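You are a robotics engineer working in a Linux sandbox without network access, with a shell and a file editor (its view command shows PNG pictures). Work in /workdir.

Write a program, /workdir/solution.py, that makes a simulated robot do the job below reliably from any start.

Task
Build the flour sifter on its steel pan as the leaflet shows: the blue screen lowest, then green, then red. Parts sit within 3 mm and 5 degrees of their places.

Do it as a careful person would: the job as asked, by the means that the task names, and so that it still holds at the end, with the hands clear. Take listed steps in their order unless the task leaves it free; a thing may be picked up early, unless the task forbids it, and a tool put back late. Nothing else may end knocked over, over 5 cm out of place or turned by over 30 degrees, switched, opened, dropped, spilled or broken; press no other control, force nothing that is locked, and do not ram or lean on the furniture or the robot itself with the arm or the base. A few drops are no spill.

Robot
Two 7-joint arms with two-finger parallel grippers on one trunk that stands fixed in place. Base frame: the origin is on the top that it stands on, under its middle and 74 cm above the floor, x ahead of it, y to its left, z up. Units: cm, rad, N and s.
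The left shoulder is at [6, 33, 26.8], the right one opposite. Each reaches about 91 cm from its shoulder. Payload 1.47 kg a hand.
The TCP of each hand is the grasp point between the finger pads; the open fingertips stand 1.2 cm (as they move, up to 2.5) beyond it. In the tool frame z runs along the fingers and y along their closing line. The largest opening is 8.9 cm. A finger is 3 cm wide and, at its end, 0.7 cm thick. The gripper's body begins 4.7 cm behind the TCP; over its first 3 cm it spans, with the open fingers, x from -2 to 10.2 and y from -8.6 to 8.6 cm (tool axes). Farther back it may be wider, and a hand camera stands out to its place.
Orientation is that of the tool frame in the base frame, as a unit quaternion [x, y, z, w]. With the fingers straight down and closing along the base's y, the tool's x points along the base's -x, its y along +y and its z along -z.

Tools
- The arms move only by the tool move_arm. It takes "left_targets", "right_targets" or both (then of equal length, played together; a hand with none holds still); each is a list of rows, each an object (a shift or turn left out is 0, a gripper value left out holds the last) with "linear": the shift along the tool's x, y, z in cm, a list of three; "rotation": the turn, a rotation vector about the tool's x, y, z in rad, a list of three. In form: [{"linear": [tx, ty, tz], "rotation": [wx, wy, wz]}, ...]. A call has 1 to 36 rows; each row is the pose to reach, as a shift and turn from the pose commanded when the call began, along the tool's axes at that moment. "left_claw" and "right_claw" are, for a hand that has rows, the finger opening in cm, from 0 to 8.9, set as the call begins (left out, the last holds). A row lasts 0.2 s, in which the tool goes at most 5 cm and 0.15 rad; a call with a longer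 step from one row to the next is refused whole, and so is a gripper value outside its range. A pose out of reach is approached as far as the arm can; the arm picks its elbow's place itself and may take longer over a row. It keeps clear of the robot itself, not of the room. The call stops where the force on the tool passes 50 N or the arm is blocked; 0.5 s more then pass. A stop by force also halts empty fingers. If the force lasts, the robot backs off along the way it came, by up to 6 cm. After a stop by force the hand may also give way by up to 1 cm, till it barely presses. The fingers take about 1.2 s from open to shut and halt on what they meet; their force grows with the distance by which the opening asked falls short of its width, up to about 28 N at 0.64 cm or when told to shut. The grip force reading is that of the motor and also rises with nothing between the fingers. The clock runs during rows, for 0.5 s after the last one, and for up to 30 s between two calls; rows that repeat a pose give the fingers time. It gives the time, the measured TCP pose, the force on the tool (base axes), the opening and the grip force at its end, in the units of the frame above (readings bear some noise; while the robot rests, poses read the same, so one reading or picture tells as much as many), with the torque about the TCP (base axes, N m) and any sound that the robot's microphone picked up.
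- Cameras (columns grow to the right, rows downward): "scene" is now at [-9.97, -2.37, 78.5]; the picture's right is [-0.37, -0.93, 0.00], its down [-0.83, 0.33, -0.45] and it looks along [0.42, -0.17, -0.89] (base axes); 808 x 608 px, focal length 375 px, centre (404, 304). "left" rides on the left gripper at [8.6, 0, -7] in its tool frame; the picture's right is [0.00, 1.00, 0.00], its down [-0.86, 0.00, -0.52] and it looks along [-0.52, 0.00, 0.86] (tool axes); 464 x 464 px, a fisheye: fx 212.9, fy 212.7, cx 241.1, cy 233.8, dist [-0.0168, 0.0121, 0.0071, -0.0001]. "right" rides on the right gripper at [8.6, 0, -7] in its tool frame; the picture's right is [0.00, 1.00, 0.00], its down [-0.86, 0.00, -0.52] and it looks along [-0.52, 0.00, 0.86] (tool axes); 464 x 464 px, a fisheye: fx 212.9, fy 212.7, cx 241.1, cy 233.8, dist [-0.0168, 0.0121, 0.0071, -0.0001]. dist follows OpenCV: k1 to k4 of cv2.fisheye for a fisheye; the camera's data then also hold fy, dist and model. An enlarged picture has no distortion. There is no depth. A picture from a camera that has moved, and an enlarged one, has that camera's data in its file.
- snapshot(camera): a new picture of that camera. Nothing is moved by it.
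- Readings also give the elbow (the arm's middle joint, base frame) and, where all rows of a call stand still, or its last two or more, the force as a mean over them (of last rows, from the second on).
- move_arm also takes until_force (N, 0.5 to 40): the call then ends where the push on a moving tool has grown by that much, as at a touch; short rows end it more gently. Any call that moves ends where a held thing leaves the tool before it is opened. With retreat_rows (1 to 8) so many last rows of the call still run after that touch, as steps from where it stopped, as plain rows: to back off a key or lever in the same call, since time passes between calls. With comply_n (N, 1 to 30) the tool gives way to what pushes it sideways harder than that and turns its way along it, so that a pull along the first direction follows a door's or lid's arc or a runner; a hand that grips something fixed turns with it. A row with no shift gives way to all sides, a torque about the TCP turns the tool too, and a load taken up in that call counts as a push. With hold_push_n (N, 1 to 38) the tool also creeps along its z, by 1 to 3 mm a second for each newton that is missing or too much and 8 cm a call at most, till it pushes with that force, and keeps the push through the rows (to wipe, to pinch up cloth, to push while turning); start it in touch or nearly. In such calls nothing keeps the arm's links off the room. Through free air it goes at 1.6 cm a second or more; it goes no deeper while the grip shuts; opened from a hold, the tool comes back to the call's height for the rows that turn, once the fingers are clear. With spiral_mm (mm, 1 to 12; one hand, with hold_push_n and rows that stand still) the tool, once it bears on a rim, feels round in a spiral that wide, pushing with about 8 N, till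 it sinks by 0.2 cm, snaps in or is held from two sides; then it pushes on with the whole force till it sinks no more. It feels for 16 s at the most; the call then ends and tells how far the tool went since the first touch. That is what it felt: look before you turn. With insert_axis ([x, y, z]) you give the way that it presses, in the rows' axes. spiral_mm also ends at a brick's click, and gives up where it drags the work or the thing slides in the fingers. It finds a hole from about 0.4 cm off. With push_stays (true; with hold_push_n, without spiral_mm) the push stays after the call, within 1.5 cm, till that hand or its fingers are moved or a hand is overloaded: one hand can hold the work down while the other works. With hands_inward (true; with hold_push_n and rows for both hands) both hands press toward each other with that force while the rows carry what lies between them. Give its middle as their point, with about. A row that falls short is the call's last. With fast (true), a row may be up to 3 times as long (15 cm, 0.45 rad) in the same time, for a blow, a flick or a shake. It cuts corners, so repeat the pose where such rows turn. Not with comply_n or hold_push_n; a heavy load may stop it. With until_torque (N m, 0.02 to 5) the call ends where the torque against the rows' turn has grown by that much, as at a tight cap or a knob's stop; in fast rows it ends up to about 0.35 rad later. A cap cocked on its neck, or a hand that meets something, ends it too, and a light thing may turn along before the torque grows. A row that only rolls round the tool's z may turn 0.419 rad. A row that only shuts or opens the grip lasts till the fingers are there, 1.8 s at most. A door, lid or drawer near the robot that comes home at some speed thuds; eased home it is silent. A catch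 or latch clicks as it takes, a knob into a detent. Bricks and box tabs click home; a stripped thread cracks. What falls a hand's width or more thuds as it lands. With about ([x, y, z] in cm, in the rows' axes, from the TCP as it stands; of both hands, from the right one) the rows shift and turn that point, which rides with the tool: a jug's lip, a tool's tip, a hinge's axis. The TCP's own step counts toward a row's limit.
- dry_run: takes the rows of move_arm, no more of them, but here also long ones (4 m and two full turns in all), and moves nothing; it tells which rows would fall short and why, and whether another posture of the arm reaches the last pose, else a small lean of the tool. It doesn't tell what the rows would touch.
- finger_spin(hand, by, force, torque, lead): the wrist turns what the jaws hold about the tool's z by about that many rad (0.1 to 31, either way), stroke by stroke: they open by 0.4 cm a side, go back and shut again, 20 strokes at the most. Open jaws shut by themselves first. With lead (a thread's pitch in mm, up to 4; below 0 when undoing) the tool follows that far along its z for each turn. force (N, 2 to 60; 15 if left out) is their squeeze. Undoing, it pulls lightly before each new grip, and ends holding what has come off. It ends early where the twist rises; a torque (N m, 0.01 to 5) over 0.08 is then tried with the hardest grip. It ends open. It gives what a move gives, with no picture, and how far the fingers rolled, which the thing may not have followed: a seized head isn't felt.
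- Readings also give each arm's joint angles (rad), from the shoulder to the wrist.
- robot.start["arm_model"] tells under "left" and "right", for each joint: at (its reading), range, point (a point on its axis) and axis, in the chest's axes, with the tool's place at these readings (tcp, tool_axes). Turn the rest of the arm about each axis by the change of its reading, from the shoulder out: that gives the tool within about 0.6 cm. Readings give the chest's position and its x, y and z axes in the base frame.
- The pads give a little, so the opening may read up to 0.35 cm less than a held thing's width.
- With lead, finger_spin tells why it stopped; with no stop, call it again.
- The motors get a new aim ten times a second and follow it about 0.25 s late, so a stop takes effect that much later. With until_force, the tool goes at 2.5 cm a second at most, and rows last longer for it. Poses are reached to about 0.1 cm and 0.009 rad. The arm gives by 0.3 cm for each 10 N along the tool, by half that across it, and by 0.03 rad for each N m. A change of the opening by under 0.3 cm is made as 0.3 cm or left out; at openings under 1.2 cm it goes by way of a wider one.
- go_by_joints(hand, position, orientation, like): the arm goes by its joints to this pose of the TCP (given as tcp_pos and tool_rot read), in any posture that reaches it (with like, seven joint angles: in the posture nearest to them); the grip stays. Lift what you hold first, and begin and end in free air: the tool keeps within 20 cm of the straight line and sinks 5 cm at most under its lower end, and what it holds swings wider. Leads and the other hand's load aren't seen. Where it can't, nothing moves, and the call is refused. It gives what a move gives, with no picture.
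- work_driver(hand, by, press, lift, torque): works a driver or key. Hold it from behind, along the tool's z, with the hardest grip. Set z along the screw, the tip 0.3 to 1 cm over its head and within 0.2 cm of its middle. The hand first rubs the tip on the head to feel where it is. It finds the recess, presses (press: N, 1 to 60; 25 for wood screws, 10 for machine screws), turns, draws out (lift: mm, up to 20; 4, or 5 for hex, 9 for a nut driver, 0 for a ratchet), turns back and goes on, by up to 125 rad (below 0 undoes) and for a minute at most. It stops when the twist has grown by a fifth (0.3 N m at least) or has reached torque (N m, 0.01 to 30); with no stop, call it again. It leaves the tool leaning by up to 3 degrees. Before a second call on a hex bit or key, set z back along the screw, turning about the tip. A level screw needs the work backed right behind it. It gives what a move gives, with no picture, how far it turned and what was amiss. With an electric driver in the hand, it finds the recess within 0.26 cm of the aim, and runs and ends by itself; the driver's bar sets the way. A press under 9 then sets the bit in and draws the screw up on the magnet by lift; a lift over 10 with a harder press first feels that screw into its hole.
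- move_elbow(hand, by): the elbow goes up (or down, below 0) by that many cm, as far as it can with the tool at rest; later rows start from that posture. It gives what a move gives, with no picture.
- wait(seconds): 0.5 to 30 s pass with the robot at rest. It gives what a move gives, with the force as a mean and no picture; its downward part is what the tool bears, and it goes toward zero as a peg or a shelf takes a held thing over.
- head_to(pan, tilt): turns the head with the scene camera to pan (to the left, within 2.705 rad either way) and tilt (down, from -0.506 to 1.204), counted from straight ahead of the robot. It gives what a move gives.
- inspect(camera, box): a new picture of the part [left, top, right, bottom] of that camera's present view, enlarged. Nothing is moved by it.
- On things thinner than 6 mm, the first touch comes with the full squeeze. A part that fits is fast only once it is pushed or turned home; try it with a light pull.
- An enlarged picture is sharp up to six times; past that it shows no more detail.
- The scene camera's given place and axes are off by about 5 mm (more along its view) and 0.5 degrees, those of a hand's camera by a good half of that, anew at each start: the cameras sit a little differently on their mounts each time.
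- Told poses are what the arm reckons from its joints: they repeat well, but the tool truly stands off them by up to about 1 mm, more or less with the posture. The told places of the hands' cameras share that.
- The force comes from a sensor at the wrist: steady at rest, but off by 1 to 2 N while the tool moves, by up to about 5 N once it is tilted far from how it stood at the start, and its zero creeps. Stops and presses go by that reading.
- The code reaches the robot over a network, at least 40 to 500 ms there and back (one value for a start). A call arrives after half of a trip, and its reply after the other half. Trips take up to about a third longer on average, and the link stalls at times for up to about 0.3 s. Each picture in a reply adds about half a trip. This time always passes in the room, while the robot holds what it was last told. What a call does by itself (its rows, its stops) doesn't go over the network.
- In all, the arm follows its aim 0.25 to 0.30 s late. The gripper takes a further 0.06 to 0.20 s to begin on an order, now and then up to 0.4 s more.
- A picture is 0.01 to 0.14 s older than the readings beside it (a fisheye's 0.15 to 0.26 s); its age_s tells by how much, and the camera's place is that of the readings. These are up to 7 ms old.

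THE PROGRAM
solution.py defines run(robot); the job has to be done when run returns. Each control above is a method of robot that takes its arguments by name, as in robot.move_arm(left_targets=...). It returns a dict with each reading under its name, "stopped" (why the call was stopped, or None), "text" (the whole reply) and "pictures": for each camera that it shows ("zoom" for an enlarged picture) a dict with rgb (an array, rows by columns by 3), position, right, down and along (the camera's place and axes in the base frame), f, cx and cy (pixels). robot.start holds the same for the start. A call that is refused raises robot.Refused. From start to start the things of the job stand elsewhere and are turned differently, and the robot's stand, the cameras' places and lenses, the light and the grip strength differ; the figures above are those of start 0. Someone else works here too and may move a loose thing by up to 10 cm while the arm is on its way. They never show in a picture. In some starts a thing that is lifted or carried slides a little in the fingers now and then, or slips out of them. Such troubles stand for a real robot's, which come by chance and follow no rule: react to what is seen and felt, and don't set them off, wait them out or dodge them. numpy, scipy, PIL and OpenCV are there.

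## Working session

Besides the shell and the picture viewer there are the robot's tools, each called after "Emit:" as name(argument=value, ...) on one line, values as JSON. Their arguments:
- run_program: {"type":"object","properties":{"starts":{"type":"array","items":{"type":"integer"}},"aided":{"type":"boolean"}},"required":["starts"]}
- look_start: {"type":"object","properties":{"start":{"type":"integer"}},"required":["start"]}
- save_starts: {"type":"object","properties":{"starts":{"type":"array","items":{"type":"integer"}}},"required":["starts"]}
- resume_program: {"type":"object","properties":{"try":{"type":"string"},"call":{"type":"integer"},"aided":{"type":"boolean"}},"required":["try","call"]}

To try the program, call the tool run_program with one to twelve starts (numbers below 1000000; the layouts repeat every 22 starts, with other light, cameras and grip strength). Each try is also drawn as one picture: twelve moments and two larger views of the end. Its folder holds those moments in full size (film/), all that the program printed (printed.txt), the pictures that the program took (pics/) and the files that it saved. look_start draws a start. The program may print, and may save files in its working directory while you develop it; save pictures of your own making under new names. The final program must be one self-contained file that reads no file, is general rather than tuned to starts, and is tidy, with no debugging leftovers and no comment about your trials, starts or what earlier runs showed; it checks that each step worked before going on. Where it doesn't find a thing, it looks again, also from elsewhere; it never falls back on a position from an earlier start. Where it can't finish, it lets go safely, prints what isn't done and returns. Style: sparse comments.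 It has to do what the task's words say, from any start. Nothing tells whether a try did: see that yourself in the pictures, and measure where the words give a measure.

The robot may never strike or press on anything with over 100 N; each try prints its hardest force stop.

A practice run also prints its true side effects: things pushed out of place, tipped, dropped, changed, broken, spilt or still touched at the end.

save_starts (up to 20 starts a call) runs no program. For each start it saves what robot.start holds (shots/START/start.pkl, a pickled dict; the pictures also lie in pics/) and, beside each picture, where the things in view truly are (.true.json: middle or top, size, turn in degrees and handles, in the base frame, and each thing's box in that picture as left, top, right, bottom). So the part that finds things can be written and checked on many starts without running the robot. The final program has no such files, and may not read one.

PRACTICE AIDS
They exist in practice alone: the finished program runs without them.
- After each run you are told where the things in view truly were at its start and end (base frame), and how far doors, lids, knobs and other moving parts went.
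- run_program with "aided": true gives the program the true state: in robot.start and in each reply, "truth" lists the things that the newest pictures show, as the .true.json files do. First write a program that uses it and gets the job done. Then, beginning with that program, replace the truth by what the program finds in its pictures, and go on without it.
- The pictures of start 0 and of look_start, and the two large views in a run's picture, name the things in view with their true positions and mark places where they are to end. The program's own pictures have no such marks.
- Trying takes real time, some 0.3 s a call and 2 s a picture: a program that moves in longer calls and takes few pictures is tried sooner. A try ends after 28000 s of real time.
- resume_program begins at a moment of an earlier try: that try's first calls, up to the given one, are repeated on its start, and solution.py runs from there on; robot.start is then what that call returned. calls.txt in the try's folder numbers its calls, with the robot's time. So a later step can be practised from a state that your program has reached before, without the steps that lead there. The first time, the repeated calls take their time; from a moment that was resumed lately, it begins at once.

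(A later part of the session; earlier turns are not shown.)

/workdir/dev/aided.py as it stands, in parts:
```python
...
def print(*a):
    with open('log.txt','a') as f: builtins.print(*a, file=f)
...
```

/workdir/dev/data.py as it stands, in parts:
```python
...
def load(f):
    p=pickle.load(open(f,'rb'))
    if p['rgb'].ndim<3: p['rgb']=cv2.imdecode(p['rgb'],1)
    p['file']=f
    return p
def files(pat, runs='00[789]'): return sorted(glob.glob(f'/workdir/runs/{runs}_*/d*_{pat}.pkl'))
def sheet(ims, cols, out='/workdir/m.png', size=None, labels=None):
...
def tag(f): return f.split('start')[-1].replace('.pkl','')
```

```bash
cd /workdir; cat dev/fit.py; cat dev/evalfit.py; cat dev/data.py
```

```text
import numpy as np, cv2
from scipy.spatial.transform import Rotation as Rot

UP = np.array([0.0, 0.0, 1.0])
# Per part: edge circles (radius, height), solids (inner, outer radius, foot, top), weight of brightness edges.
SHAPES = dict(
    pan=dict(circles=[(4.39, 3.6), (4.09, 3.5)], solids=[(4.15, 4.35, 0, 3.5)], grey=1.0),
    frame=dict(circles=[(4.39, 4.0), (4.09, 3.9), (3.38, 1.0)], solids=[(4.15, 4.35, 0.7, 3.9)], grey=1.0),
    screen=dict(circles=[(3.99, 0.9), (3.45, 0.9), (3.45, 0.35), (0.9, 0.36), (0.59, 2.1)],
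                solids=[(3.5, 3.95, 0, 0.87), (0, 0.52, 0, 2.1)], grey=0.2),
    sweeper=dict(circles=[(1.04, 1.6), (0.68, 1.6), (1.05, 0.06)], solids=[(0.72, 1.0, 0, 1.56)], grey=0.8),
    lid=dict(circles=[(4.39, 0.88), (1.1, 2.8), (0.92, 3.0)], solids=[(0, 4.25, 0, 0.85), (0, 1.02, 0, 2.8)], grey=1.0))

def project(pic, P):
    d = np.asarray(P, float) - pic['position']
    x, y, z = d @ pic['right'], d @ pic['down'], d @ pic['along']
    if pic.get('model') == 'fisheye':
        r = np.hypot(x, y); t = np.arctan2(r, z); k = pic['dist']
        s = t * (1 + k[0] * t**2 + k[1] * t**4 + k[2] * t**6 + k[3] * t**8) / np.maximum(r, 1e-9)
    else:
        s = 1 / np.maximum(z, 1e-3)
    return np.stack([pic['cx'] + pic['f'] * x * s, pic['cy'] + pic.get('fy', pic['f']) * y * s], -1)

def sample(img, uv):
    uv = np.clip(uv, -1e4, 1e4).astype(np.float32)
    return cv2.remap(img, uv[..., 0], uv[..., 1], cv2.INTER_LINEAR)

def tones(rgb, blur):
    f = np.log(cv2.GaussianBlur(rgb.astype(np.float32), (0, 0), blur) + 8)
    return np.dstack([f.mean(2), f[..., 0] - f[..., 2], f[..., 1] - (f[..., 0] + f[..., 2]) / 2])

def in_solids(Q, centre, solids):
    d = Q - centre
    r = np.hypot(d[..., 0], d[..., 1])
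    return np.any([(r >= a) & (r <= b) & (d[..., 2] > c) & (d[..., 2] < e) for a, b, c, e in solids], axis=0)

def in_hand(Q, tcp, R, opening):
    x, y, z = np.abs((Q - tcp) @ R.as_matrix() - [0, 0, -3]).transpose(2, 0, 1)
    h = opening / 2
    depth = ((Q - tcp) @ R.as_matrix())[..., 2]
    finger = (x < 2.0) & (y > h - 0.3) & (y < h + np.where(depth > 1.9, 1.1, 1.9)) & (depth < 2.8)
    link = (x < 1.9) & (y > h - 0.3) & (y < h + 1.9 + (-1 - depth) * 2.2) & (depth < -1)
    return finger | link | ((x < 3.0) & (y < 5.6) & (depth < -4.2))

def outline(kind, centre, axis):
    P, T, ring = [], [], []
    for i, (r, z) in enumerate(SHAPES[kind]['circles']):
        a = np.linspace(0, 2 * np.pi, 96 if r > 2 or kind == 'sweeper' else 32, endpoint=False) + 0.03 * i
        P.append(np.c_[r * np.cos(a), r * np.sin(a), 0 * a + z]); T.append(np.c_[-np.sin(a), np.cos(a), 0 * a]); ring += [i] * len(a)
    M = Rot.from_rotvec(np.cross(UP, axis)).as_matrix()
    return np.vstack(P) @ M.T, np.vstack(T) @ M.T, np.array(ring)

def normals(pic, P, T):
    uv = project(pic, P)
    d = project(pic, P + 0.01 * T) - uv
    return uv, np.c_[d[:, 1], -d[:, 0]] / np.linalg.norm(d, axis=1)[:, None]

def edges(pic, kind, blur):
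    F = tones(pic['rgb'], blur) * np.float32([SHAPES[kind]['grey'], 1.3, 1.3])
    gx, gy = cv2.Sobel(F, -1, 1, 0) * (blur / 8), cv2.Sobel(F, -1, 0, 1) * (blur / 8)
    return np.dstack([(gx * gx).sum(2), (gx * gy).sum(2), (gy * gy).sum(2)])

def across(E, uv, n):
    e = sample(E, uv)
    on = e[..., 0] * n[..., 0]**2 + 2 * e[..., 1] * n[..., 0] * n[..., 1] + e[..., 2] * n[..., 1]**2
    return np.maximum(on, 0), e[..., 0] + e[..., 2]

def fit(pic, kind, guess, span=1.2, lift=0.6, hidden=None, tilt=False):
    guess = np.array(guess, float); eye = pic['position']; axis = UP
    px = pic['f'] / np.linalg.norm(guess - eye)
    h, w = pic['rgb'].shape[:2]
    def seen(c):
        P, T, ring = outline(kind, c, axis)
        Q = (c + P)[:, None] + (eye - c - P)[:, None] * np.linspace(0.004, 0.85, 150)[:, None]
        ok = ~in_solids(Q, c, SHAPES[kind]['solids']).any(1)
        if hidden: ok &= ~hidden(Q, c).any(1)
        uv = project(pic, c + P)
        ok &= (uv > 6).all(1) & (uv < [w - 7, h - 7]).all(1)
        return P[ok], T[ok], ring[ok]
    c = guess
    coarse = edges(pic, kind, max(1.5, 0.045 * px))
    for reach, depth, step in ((span, lift, 0.09), (0.15, 0.15, 0.04)):
        P, T, ring = seen(c)
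        if len(P) < 40: return None
        P, T = P[::2], T[::2]
        _, n = normals(pic, c + P, T)
        g = np.arange(-round(reach / step), round(reach / step) + 1) * step
        ray = (c - eye) / (c - eye)[2]
        best = (-1, c)
        for dz in np.linspace(-depth, depth, 2 * int(np.ceil(depth / 0.25)) + 1):
            C = c + ray * dz + np.stack(np.meshgrid(g, g, [0]), -1).reshape(-1, 3)
            on, whole = across(coarse, project(pic, C[:, None] + P), n)
            score = (np.sqrt(on / (on + 0.05**2)) * (on / (whole + 1e-9))**3).mean(1)
            if score.max() > best[0]: best = (score.max(), C[score.argmax()])
        c = best[1]
    fine = edges(pic, kind, max(1.0, 0.018 * px))
    for it, reach in enumerate((0.1, 0.08, 0.06, 0.05, 0.05)):
        if it in (0, 2): P0, T0, ring = seen(c); A0 = axis
        if len(P0) < 40: return None
        turn = Rot.from_rotvec(np.cross(A0, axis)); P, T = turn.apply(P0), turn.apply(T0)
        uv, n = normals(pic, c + P, T)
        s = np.linspace(-1, 1, 21) * max(2.0, reach * px)
        on, whole = across(fine, uv[:, None] + n[:, None] * s[:, None], n[:, None])
        on = np.sqrt(on); k = on.argmax(1); i = np.arange(len(k)); j = np.clip(k, 1, 19)
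        a, b, d = on[i, j - 1], on[i, j], on[i, j + 1]
        off = s[j] + (s[1] - s[0]) * np.clip(0.5 * (a - d) / np.minimum(a - 2 * b + d, -1e-9), -1, 1)
        good = (k == j) & (b > 0.008) & (b**2 > 0.8 * whole[i, j])
        moves = [np.tile(e, (len(P), 1)) for e in np.eye(3)] + ([np.cross(e, P) for e in np.eye(3)[:2]] if tilt else [])
        J = np.stack([((project(pic, c + P + 0.01 * m) - uv) * n).sum(1) / 0.01 for m in moves], 1)
        x = np.zeros(J.shape[1])
        for _ in range(6):
            wt = good * np.minimum(b / 0.03, 1) / (1 + ((off - J @ x) / (0.015 * px))**2)
            x = np.linalg.solve(J.T @ (J * wt[:, None]) + 20 * np.eye(len(x)), J.T @ (wt * off))
        c = c + x[:3]
        if tilt: axis = Rot.from_rotvec([x[3], x[4], 0]).apply(axis)
    hit = good & (np.abs(off - J @ x) < max(0.8, 0.03 * px))
    rings = [hit[ring == i].mean() if (ring == i).any() else 0 for i in range(len(SHAPES[kind]['circles']))]
    return dict(at=c, axis=axis, score=hit.mean(), rings=np.array(rings), uv=uv, hit=hit)
import sys,time; sys.path.insert(0,'/workdir/dev')
from data import *
from aided import things, kind, KINDS
from fit import *
np.set_printoptions(precision=3,suppress=True,linewidth=200)
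rng=np.random.default_rng(0)
def one(f,tilt=False):
    p=load(f); stage,name=f[:-4].split('_')[-2:]; R=Rot.from_quat(p['quat']); T=things(p); hid=[]
    hand=lambda Q,c: in_hand(Q,p['tcp'],R,p['opening'])
    if stage=='look': near=p['P']; names=[name]; hid=[hand]
    elif stage in('held','lift'): near=p['tcp']+R.apply(p['hold']); names=[name]; hid=[hand] if name!='sweeper' else []
    else:
        top=p['top']
        if stage=='stack':
            names=['blue','green','red'] if name=='sweeper' else ['pan'] if top<4 else ['frame']
            K=KINDS[kind(name)]; hc=p['tcp']+R.apply(p['hold'])
            hid=[hand,lambda Q,c: in_solids(Q,hc,[(0,K['r']+.4,-.3,K['top'])])]
        else: names=[name]; hid=[hand]
        k=kind(names[0]); near=np.r_[p['P'][:2],top-dict(pan=3.6,frame=4,screen=3,sweeper=2.6,lid=3)[k]]
        if k in('screen','sweeper'): hid.append(lambda Q,c: in_solids(Q,np.r_[c[:2],0],[(4.05,4.5,0,top+.1)]))
    m=[t for t in T if t[0] in names and np.linalg.norm(t[1]-near)<1.2]
    if not m: return None
    k=kind(names[0]); true=m[0][1]
    r=fit(p,k,true+np.r_[rng.uniform(-.5,.5,2),0],hidden=(lambda Q,c: np.any([h(Q,c) for h in hid],axis=0)) if hid else None,tilt=tilt)
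    if r is None: return dict(f=f,stage=stage,k=k,name=name,e=np.full(3,9.),score=0,rings=0,side=p['side'],uv=np.zeros((0,2)),hit=[],axis=UP,rel=np.zeros(3))
    r.update(f=f,stage=stage,k=k,name=name,e=R.inv().apply(r['at']-true),side=p['side'],rel=R.inv().apply(true-p['tcp']))
    return r
if __name__=='__main__':
    from multiprocessing import Pool
    fs=[f for f in files('*_*') if 'lift' not in f]
    t=time.time(); res=[r for r in Pool(2).map(one,fs) if r]; print(len(res),time.time()-t)
    pickle.dump(res,open('/tmp/res.pkl','wb'))
    key=lambda r:(r['f'].split('/')[-2],r['side'])
    med={k:np.median([r['e'] for r in res if key(r)==k],0) for k in set(map(key,res))}
    print('camera offsets std',np.std(list(med.values()),0),np.abs(list(med.values())).max(0))
    for st in ('look','held','stack','after'):
        for k in SHAPES:
            L=[r for r in res if r['stage']==st and r['k']==k]
            if not L: continue
            e=np.array([r['e']-med[key(r)] for r in L]); s=np.array([r['score'] for r in L]); bad=np.abs(e).max(1)>.25
            print(st,k,len(L),'bad',bad.sum(),'mean',e[~bad].mean(0),'std',e[~bad].std(0),'score %.2f min %.2f'%(np.median(s),s[~bad].min()),np.median([r['rings'] for r in L if r['score']],0),[(tag(r['f']),round(r['score'],2)) for r,b in zip(L,bad) if b][:4])
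import pickle, glob, cv2, numpy as np
def load(f):
    p=pickle.load(open(f,'rb'))
    if p['rgb'].ndim<3: p['rgb']=cv2.imdecode(p['rgb'],1)
    p['file']=f
    return p
def files(pat, runs='00[789]'): return sorted(glob.glob(f'/workdir/runs/{runs}_*/d*_{pat}.pkl'))
def sheet(ims, cols, out='/workdir/m.png', size=None, labels=None):
    if size: ims=[cv2.resize(i,(size,int(size*i.shape[0]/i.shape[1])),interpolation=cv2.INTER_AREA) for i in ims]
    h=max(i.shape[0] for i in ims); w=max(i.shape[1] for i in ims)
    W=np.zeros((h*((len(ims)+cols-1)//cols),w*cols,3),np.uint8)
    for k,i in enumerate(ims):
        i=np.ascontiguousarray(i)
        if labels: cv2.putText(i,labels[k],(2,12),0,.42,(255,255,0),1,cv2.LINE_AA)
        W[k//cols*h:k//cols*h+i.shape[0],k%cols*w:k%cols*w+i.shape[1]]=i
    cv2.imwrite(out,W[...,::-1])
def tag(f): return f.split('start')[-1].replace('.pkl','')
```

```bash
cd /workdir/dev; python -c "
from data import *
fs=files('scenez')
print(len(fs), len(files('scene')), len(files('fish')))
seen=set(); L=[]
for f in fs:
    s=f.split('/')[-2]
    if s in seen: continue
    seen.add(s); L.append(f)
ps=[load(f) for f in L[:6]]
print([p['rgb'].shape for p in ps], ps[0]['f'])
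sheet([p['rgb'] for p in ps],2,labels=[tag(f) for f in L])
fs=files('fish')[::9][:12]
sheet([load(f)['rgb'] for f in fs],4,out='/workdir/m2.png',labels=[tag(f) for f in fs])
"
```

```text
51 51 216
[(608, 808, 3), (608, 808, 3), (608, 808, 3), (608, 808, 3), (608, 808, 3), (608, 808, 3)] 559.3
```

View /workdir/m.png

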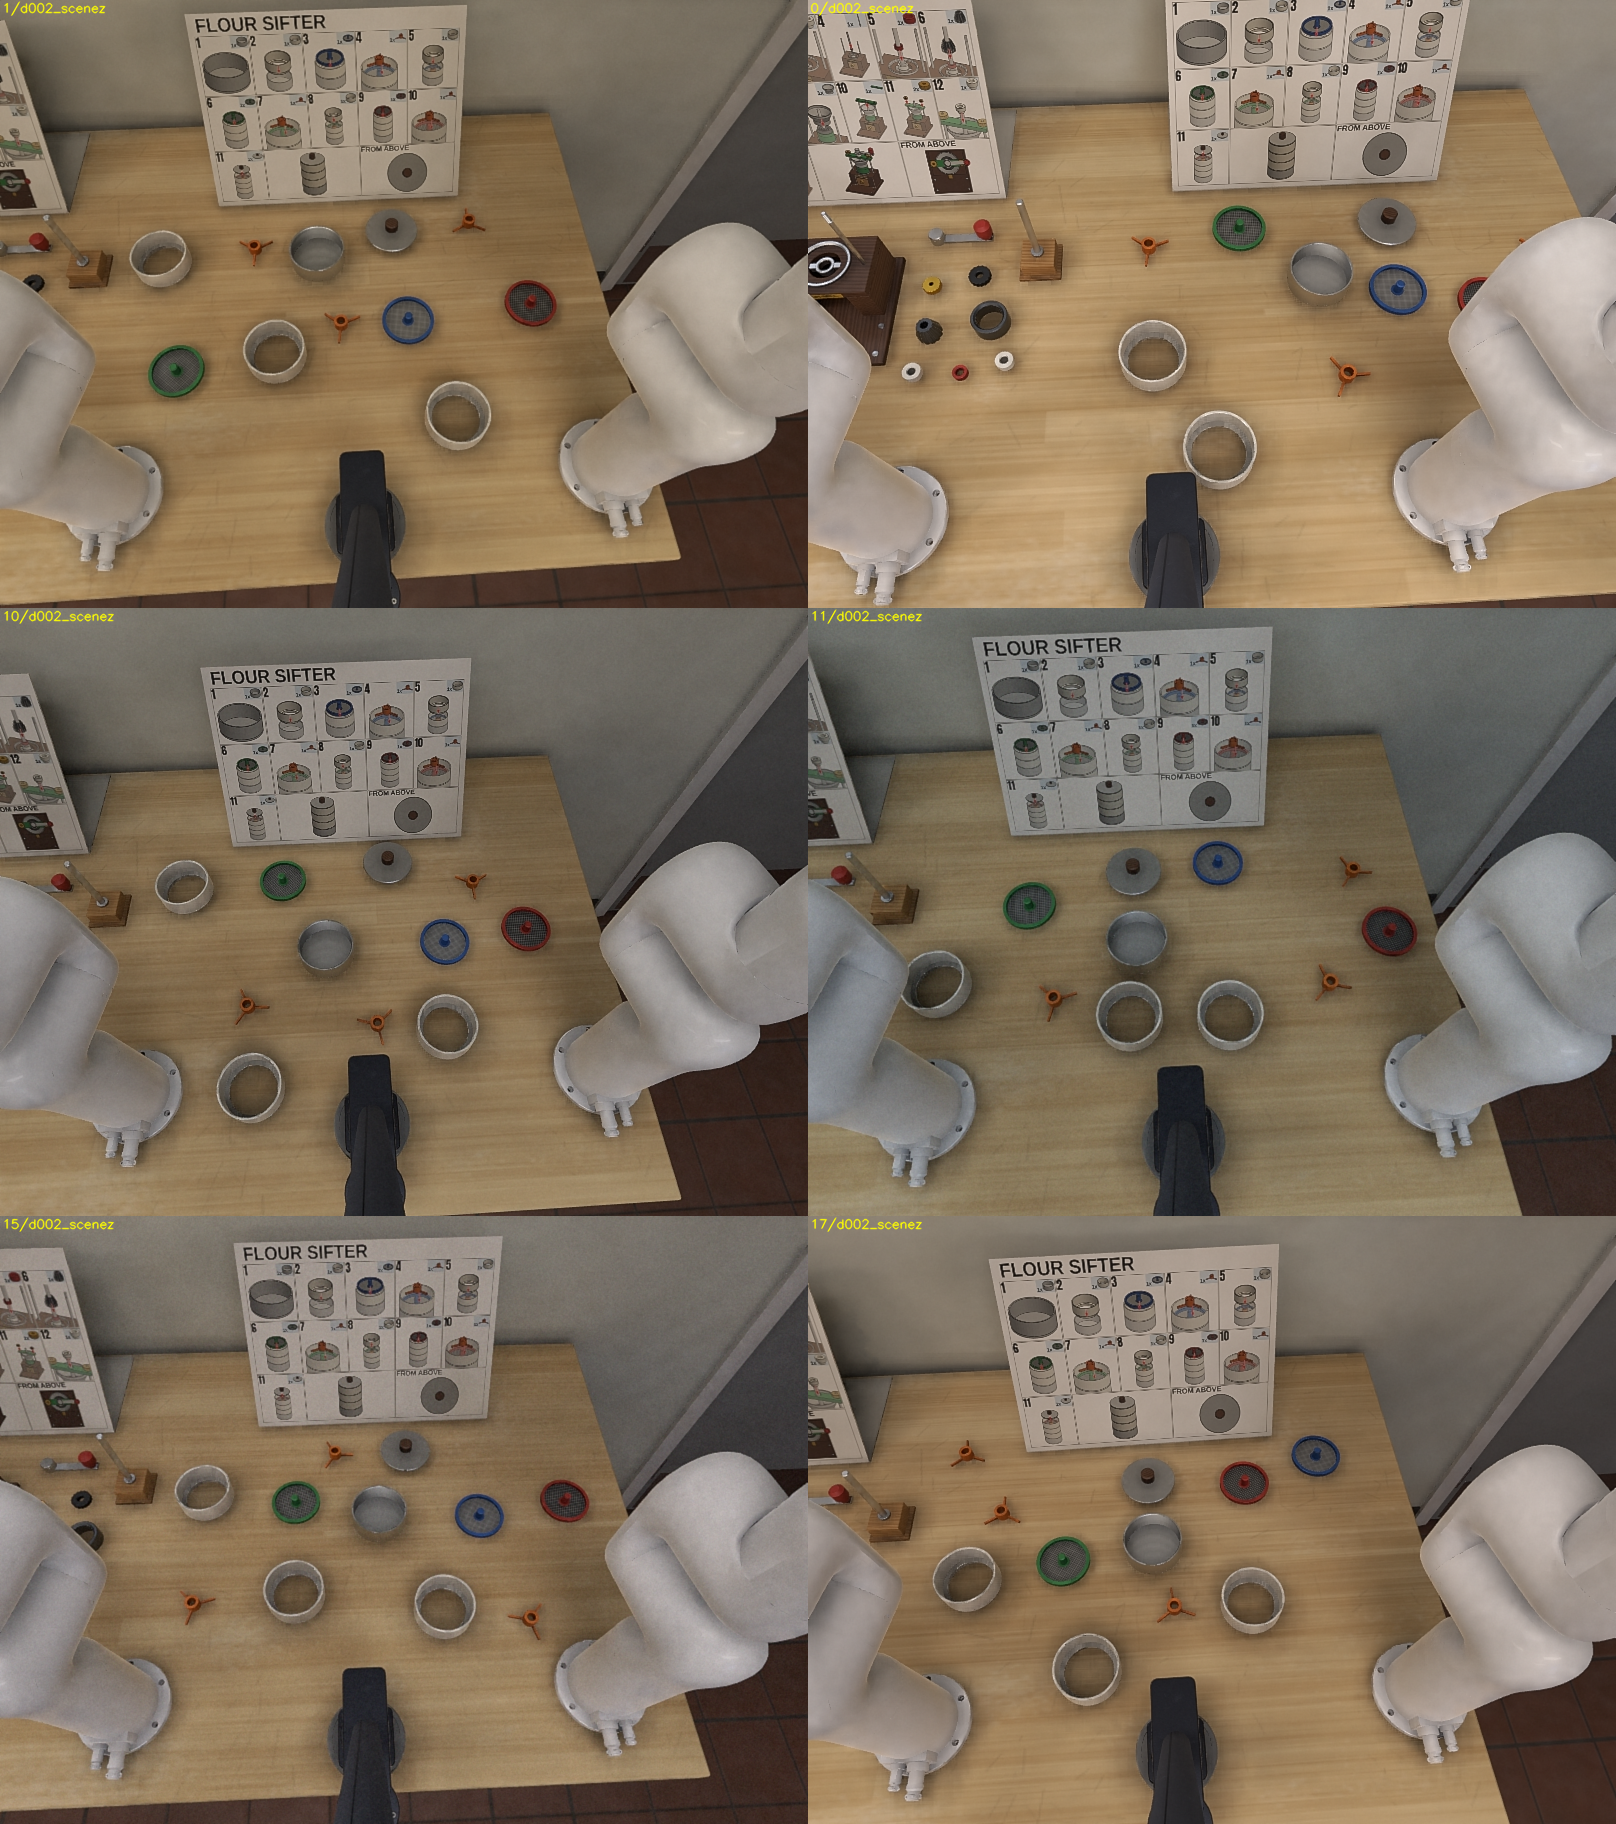

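View /workdir/m2.png

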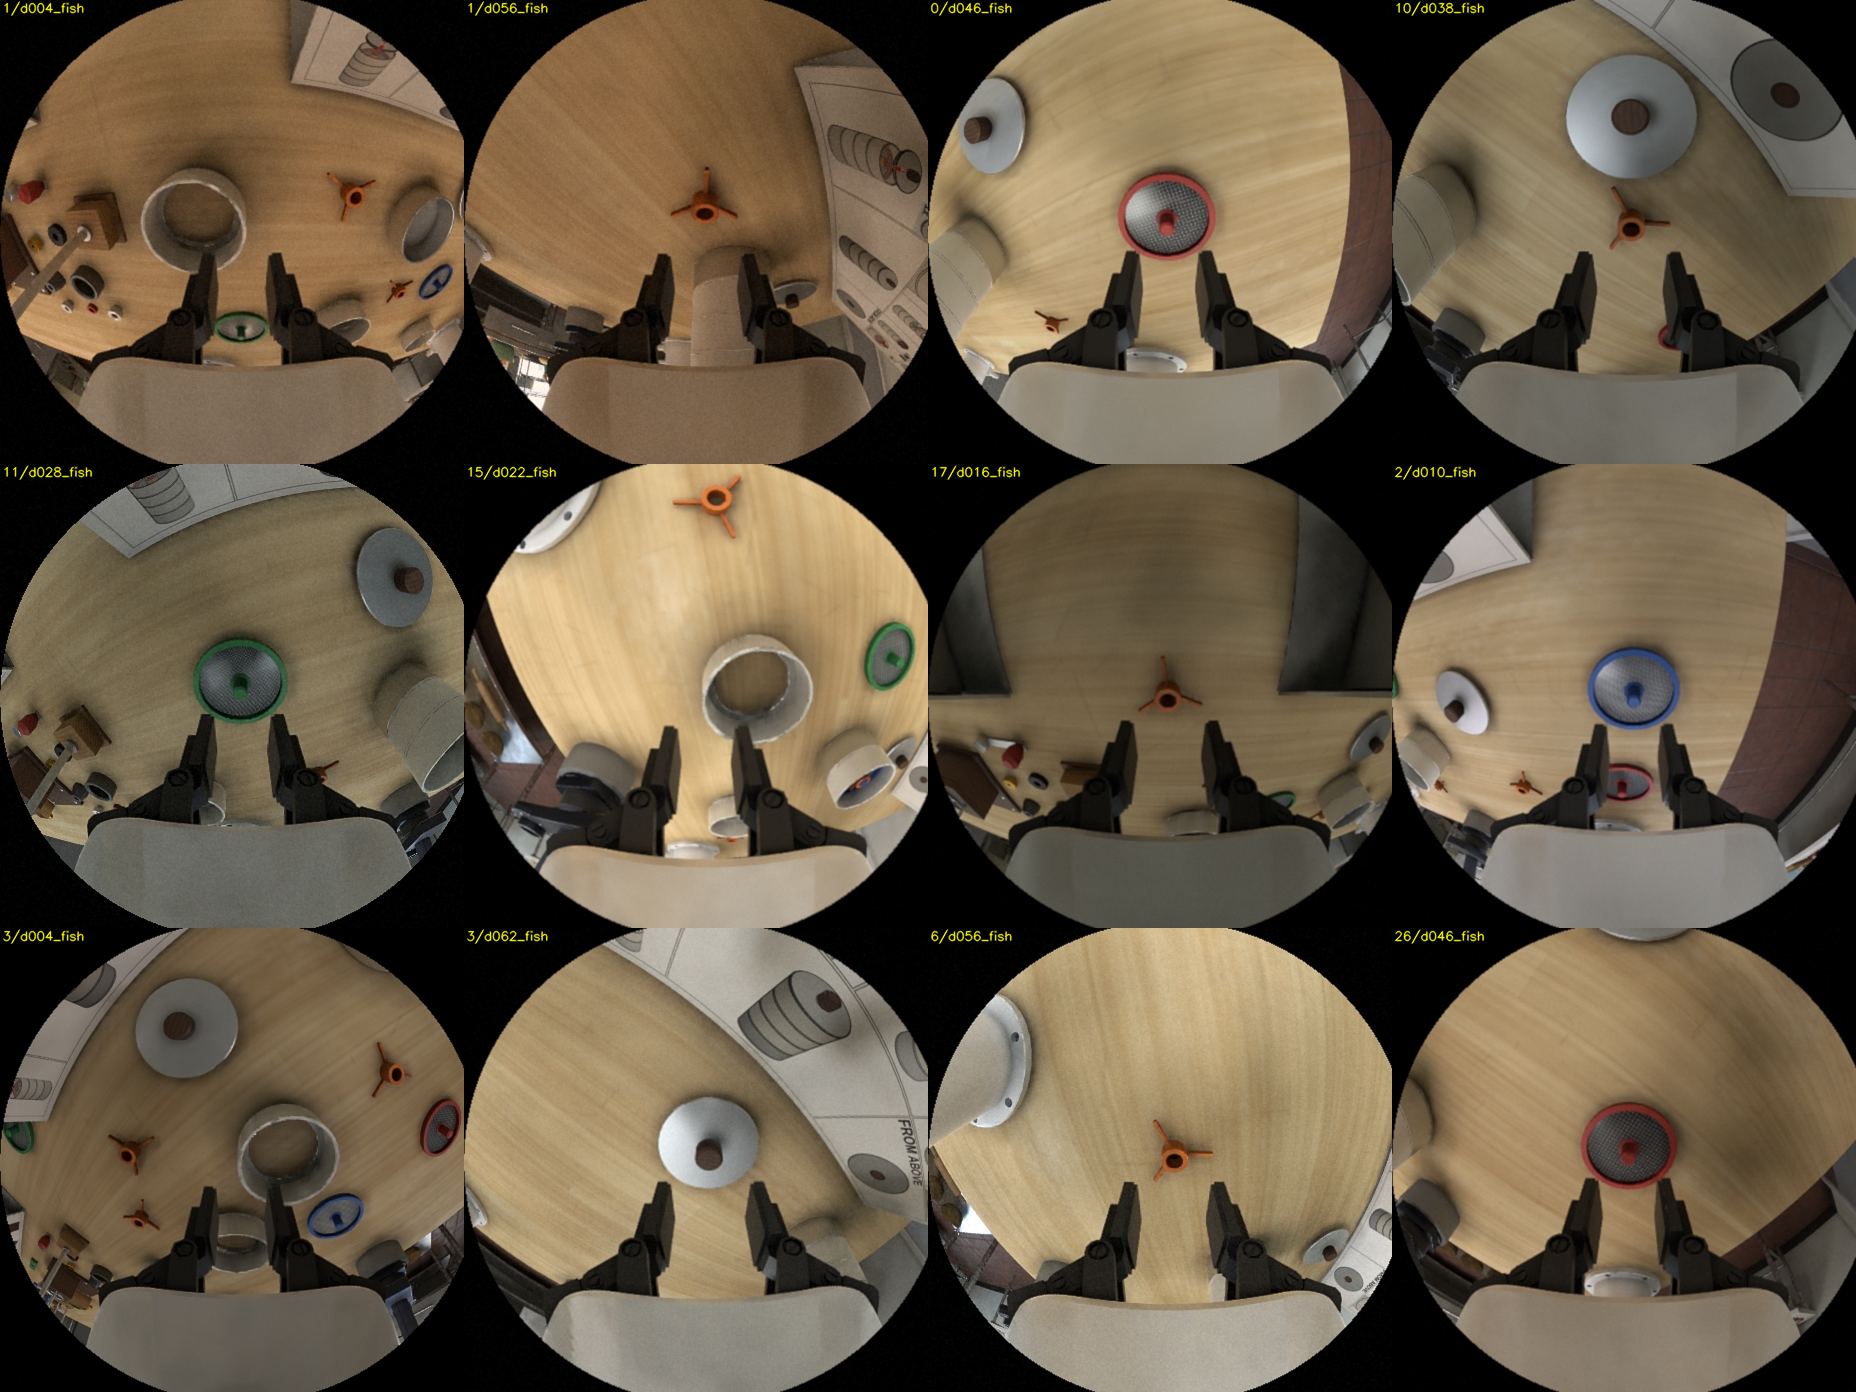

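```bash
cd /workdir/dev; cat > show.py <<'E'
import sys; sys.path.insert(0,'/workdir/dev')
from evalfit import *
def draw(r,crop=None,size=460):
    p=load(r['f']); im=p['rgb'].copy(); uv=r['uv']
    if crop and len(uv):
        c=(uv.min(0)+uv.max(0))/2; w=(uv.max(0)-uv.min(0)).max()*crop/2
    else: c=np.array([232,232.]); w=232
    s=size/(2*w); M=np.array([[s,0,-s*(c[0]-w)],[0,s,-s*(c[1]-w)]])
    im=cv2.warpAffine(im,M,(size,size),flags=cv2.INTER_CUBIC)
    for (u,v),h in zip(uv@M[:,:2].T+M[:,2],r['hit']): cv2.circle(im,(int(u*16),int(v*16)),14,(0,255,0) if h else (0,160,255),-1,cv2.LINE_AA,4)
    return im
if __name__=='__main__':
    res=pickle.load(open('/tmp/res.pkl','rb'))
    key=lambda r:(r['f'].split('/')[-2],r['side'])
    med={k:np.median([r['e'] for r in res if key(r)==k and r['k']!='sweeper'],0) for k in set(map(key,res))}
    L=[r for r in res if r['k']==sys.argv[1] and r['stage']==sys.argv[2]]
    if len(sys.argv)>3: L.sort(key=lambda r:-np.nan_to_num(np.abs(r['e']-med[key(r)]).max()))
    else: L=L[::max(1,len(L)//12)]
    L=L[:12]
    sheet([draw(r,1.6 if sys.argv[1]=='sweeper' else None) for r in L],4,labels=[tag(r['f'])+str(np.round(r['e']-med[key(r)],2)) for r in L])
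E
ls /tmp/res.pkl || python evalfit.py; python show.py sweeper held 2>/dev/null
```

```text
/tmp/res.pkl
```

View /workdir/m.png

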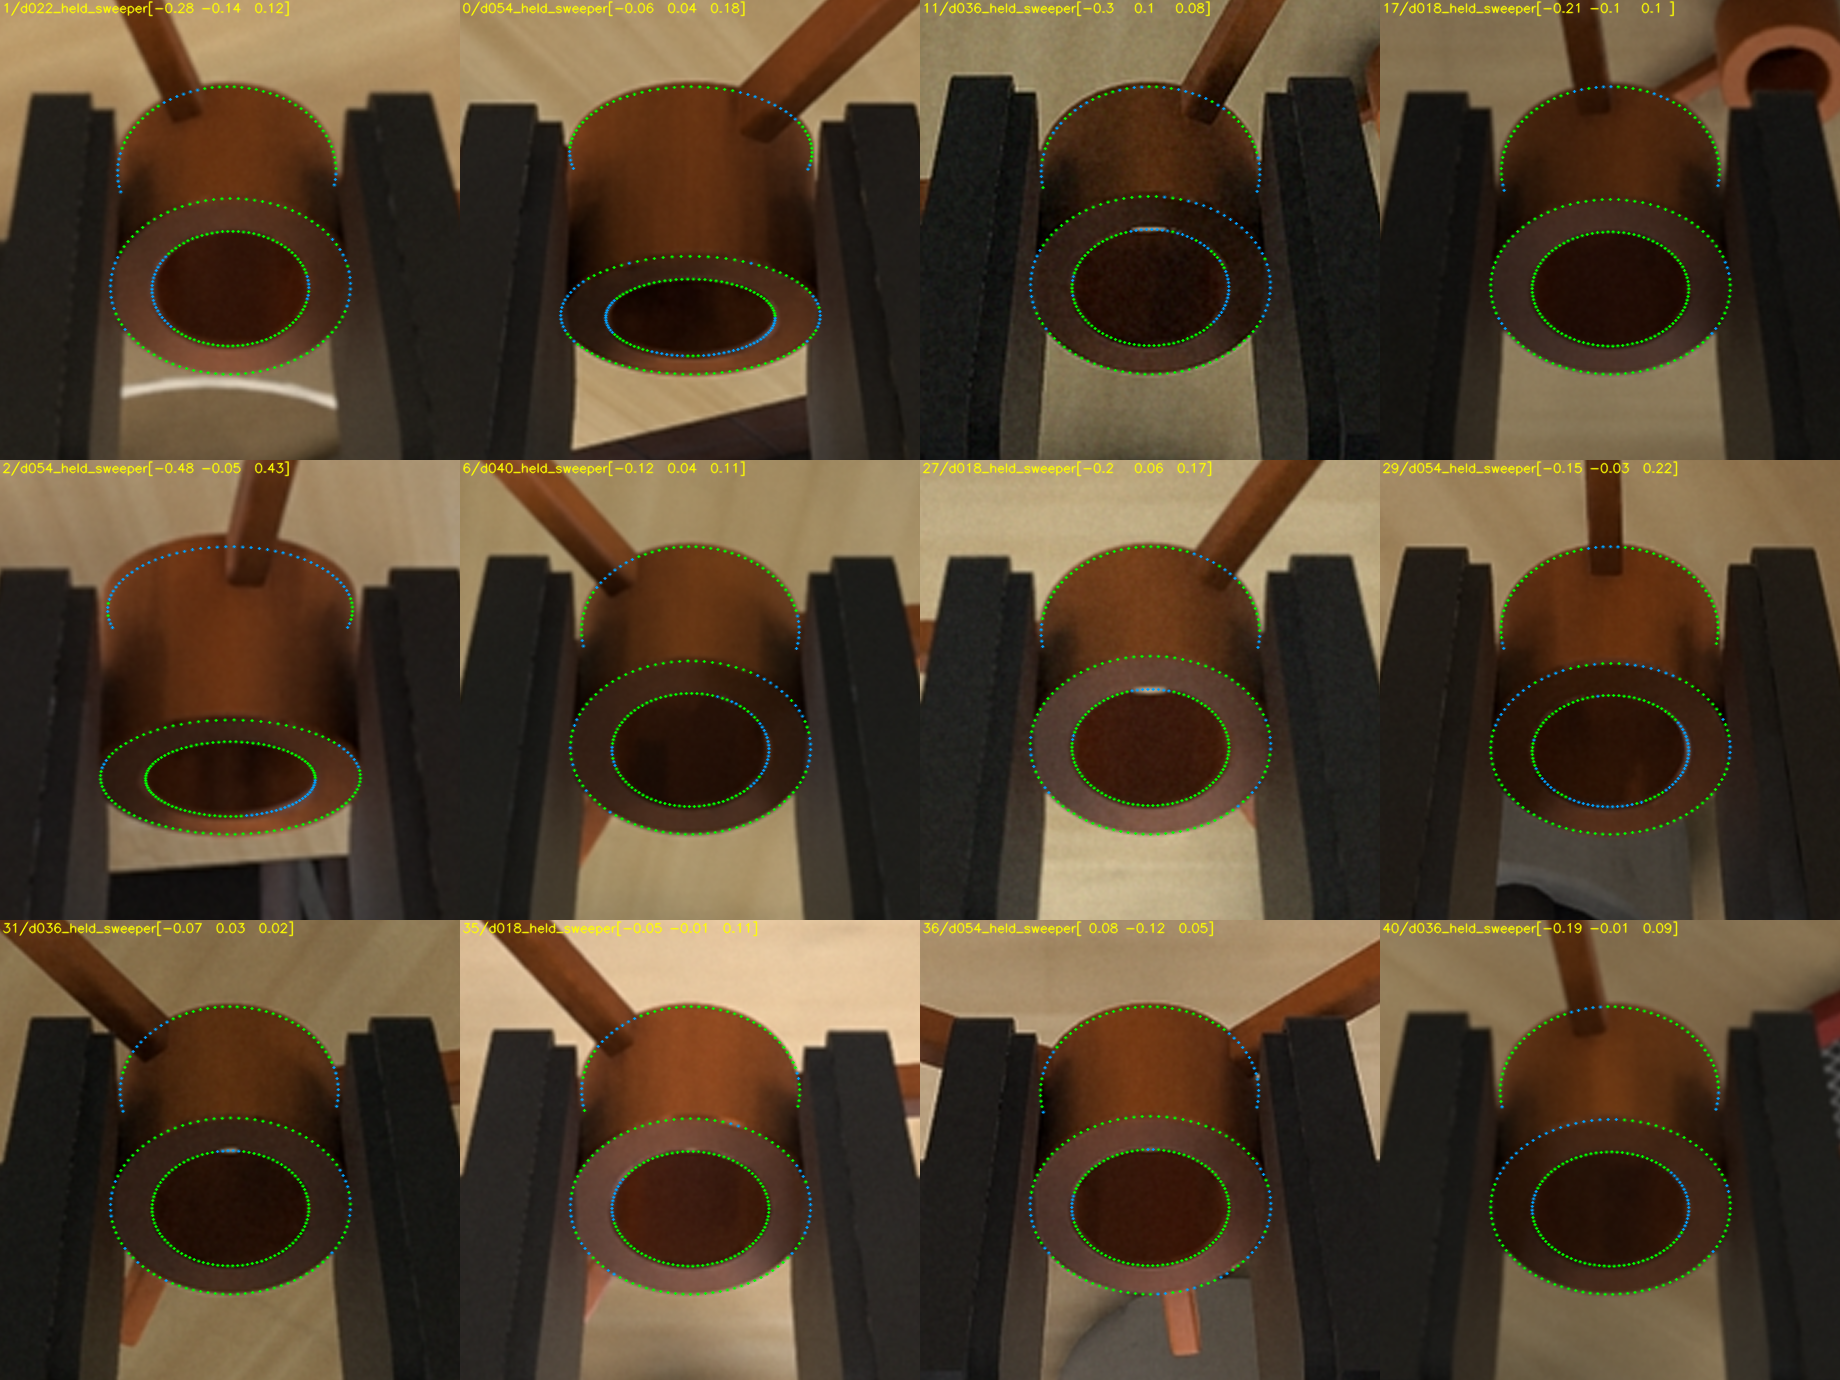

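```bash
cd /workdir/runs; cat 00[789]*/log.txt 009*/printed.txt 008*/printed.txt 007*/printed.txt 2>/dev/null | grep -E "SLID|LOST|MOVED|WIDTH|BUMP" | cut -c1-170 | head -90
```

```text
  lift [ 0.1  -3.98  4.76] tilt 0 o 0.52 SLID
  lift [-0.03  0.09  3.16] tilt 0 o 2.09 SLID
  held [-0.05 -0.12  3.24] tilt 0 o 2.07 SLID
MOVED sweeper [ 38.71 -19.59   0.  ]
  lift [ 0.09 -0.2   3.24] tilt 0 o 2.01 SLID
  LOST lift 0.0 21.1 [('pan', array([34.1, -3.1,  0. ]), 0), ('frame', array([34.1, -3.1,  6.2]), 0), ('blue', array([34.1, -3.1,  3.9]), 0), ('sweeper', array([20.39, 25
  held [-0.05 -0.05  3.53] tilt 0 o 1.15 SLID
  held [-0.03  0.15  3.29] tilt 0 o 2.04 SLID
  LOST lift 0.0 21.7 [('pan', array([ 45.2, -18.5,   0. ]), 0), ('frame', array([25.8, 14.3,  0. ]), 0), ('blue', array([19.2,  2.5,  0. ]), 0), ('sweeper', array([35.89,
  LOST lift 0.0 22.2 [('pan', array([27.6,  3. ,  0. ]), 0), ('frame', array([10. , 10.3,  0. ]), 0), ('blue', array([27.5,  3. ,  3.9]), 0), ('sweeper', array([46.08, 27
  lift [-0.08 -4.15  4.64] tilt 0 o 0.56 SLID
  held [-0.15 -4.16  4.7 ] tilt 1 o 0.56 SLID
  held [-0.08 -0.05  3.55] tilt 0 o 1.16 SLID
  lift [-0.04 -3.95  4.65] tilt 0 o 0.56 SLID
  held [ 0.03 -3.99  4.61] tilt 0 o 0.56 SLID
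  held [0.4  0.14 3.73] tilt 0 o 1.15 SLID
  lift [0.   0.11 4.03] tilt 1 o 2.16 SLID
  held [0.08 0.06 4.66] tilt 1 o 2.16 SLID
  held [-0.   -4.04  4.88] tilt 0 o 0.52 SLID
  lift [0.25 0.17 3.51] tilt 1 o 2.0 SLID
  held [ 0.13 -0.17  3.18] tilt 1 o 2.09 SLID
  held [-0.12 -0.02  4.4 ] tilt 1 o 2.16 SLID
MOVED frame [11.3 10.9  0. ]
  lift [-0.08  4.01  4.77] tilt 0 o 0.55 SLID
MOVED frame [12.3  0.   0. ]
  LOST held 0.0 16.1 [('pan', array([28.7, -0.2,  0. ]), 0), ('frame', array([19.2, 18.5,  0. ]), 0), ('blue', array([28.8, -0.2,  3.9]), 0), ('sweeper', array([40.83, 23
  LOST held 0.0 13.9 [('pan', array([28.7, -0.2,  0. ]), 0), ('frame', array([28.8, -0.2,  6.2]), 0), ('blue', array([28.8, -0.3,  3.9]), 0), ('sweeper', array([28.74, -0
MOVED blue [29.6 -8.1  0. ]
  lift [-0.08  0.1   3.26] tilt 1 o 2.04 SLID
  held [-0.07  0.09  3.29] tilt 1 o 2.04 SLID
```

```bash
cd /workdir/dev; python show.py lid held bad 2>/dev/null; cp ../m.png ../m2.png; python show.py pan stack bad 2>/dev/null
```

```text
(no output)
```

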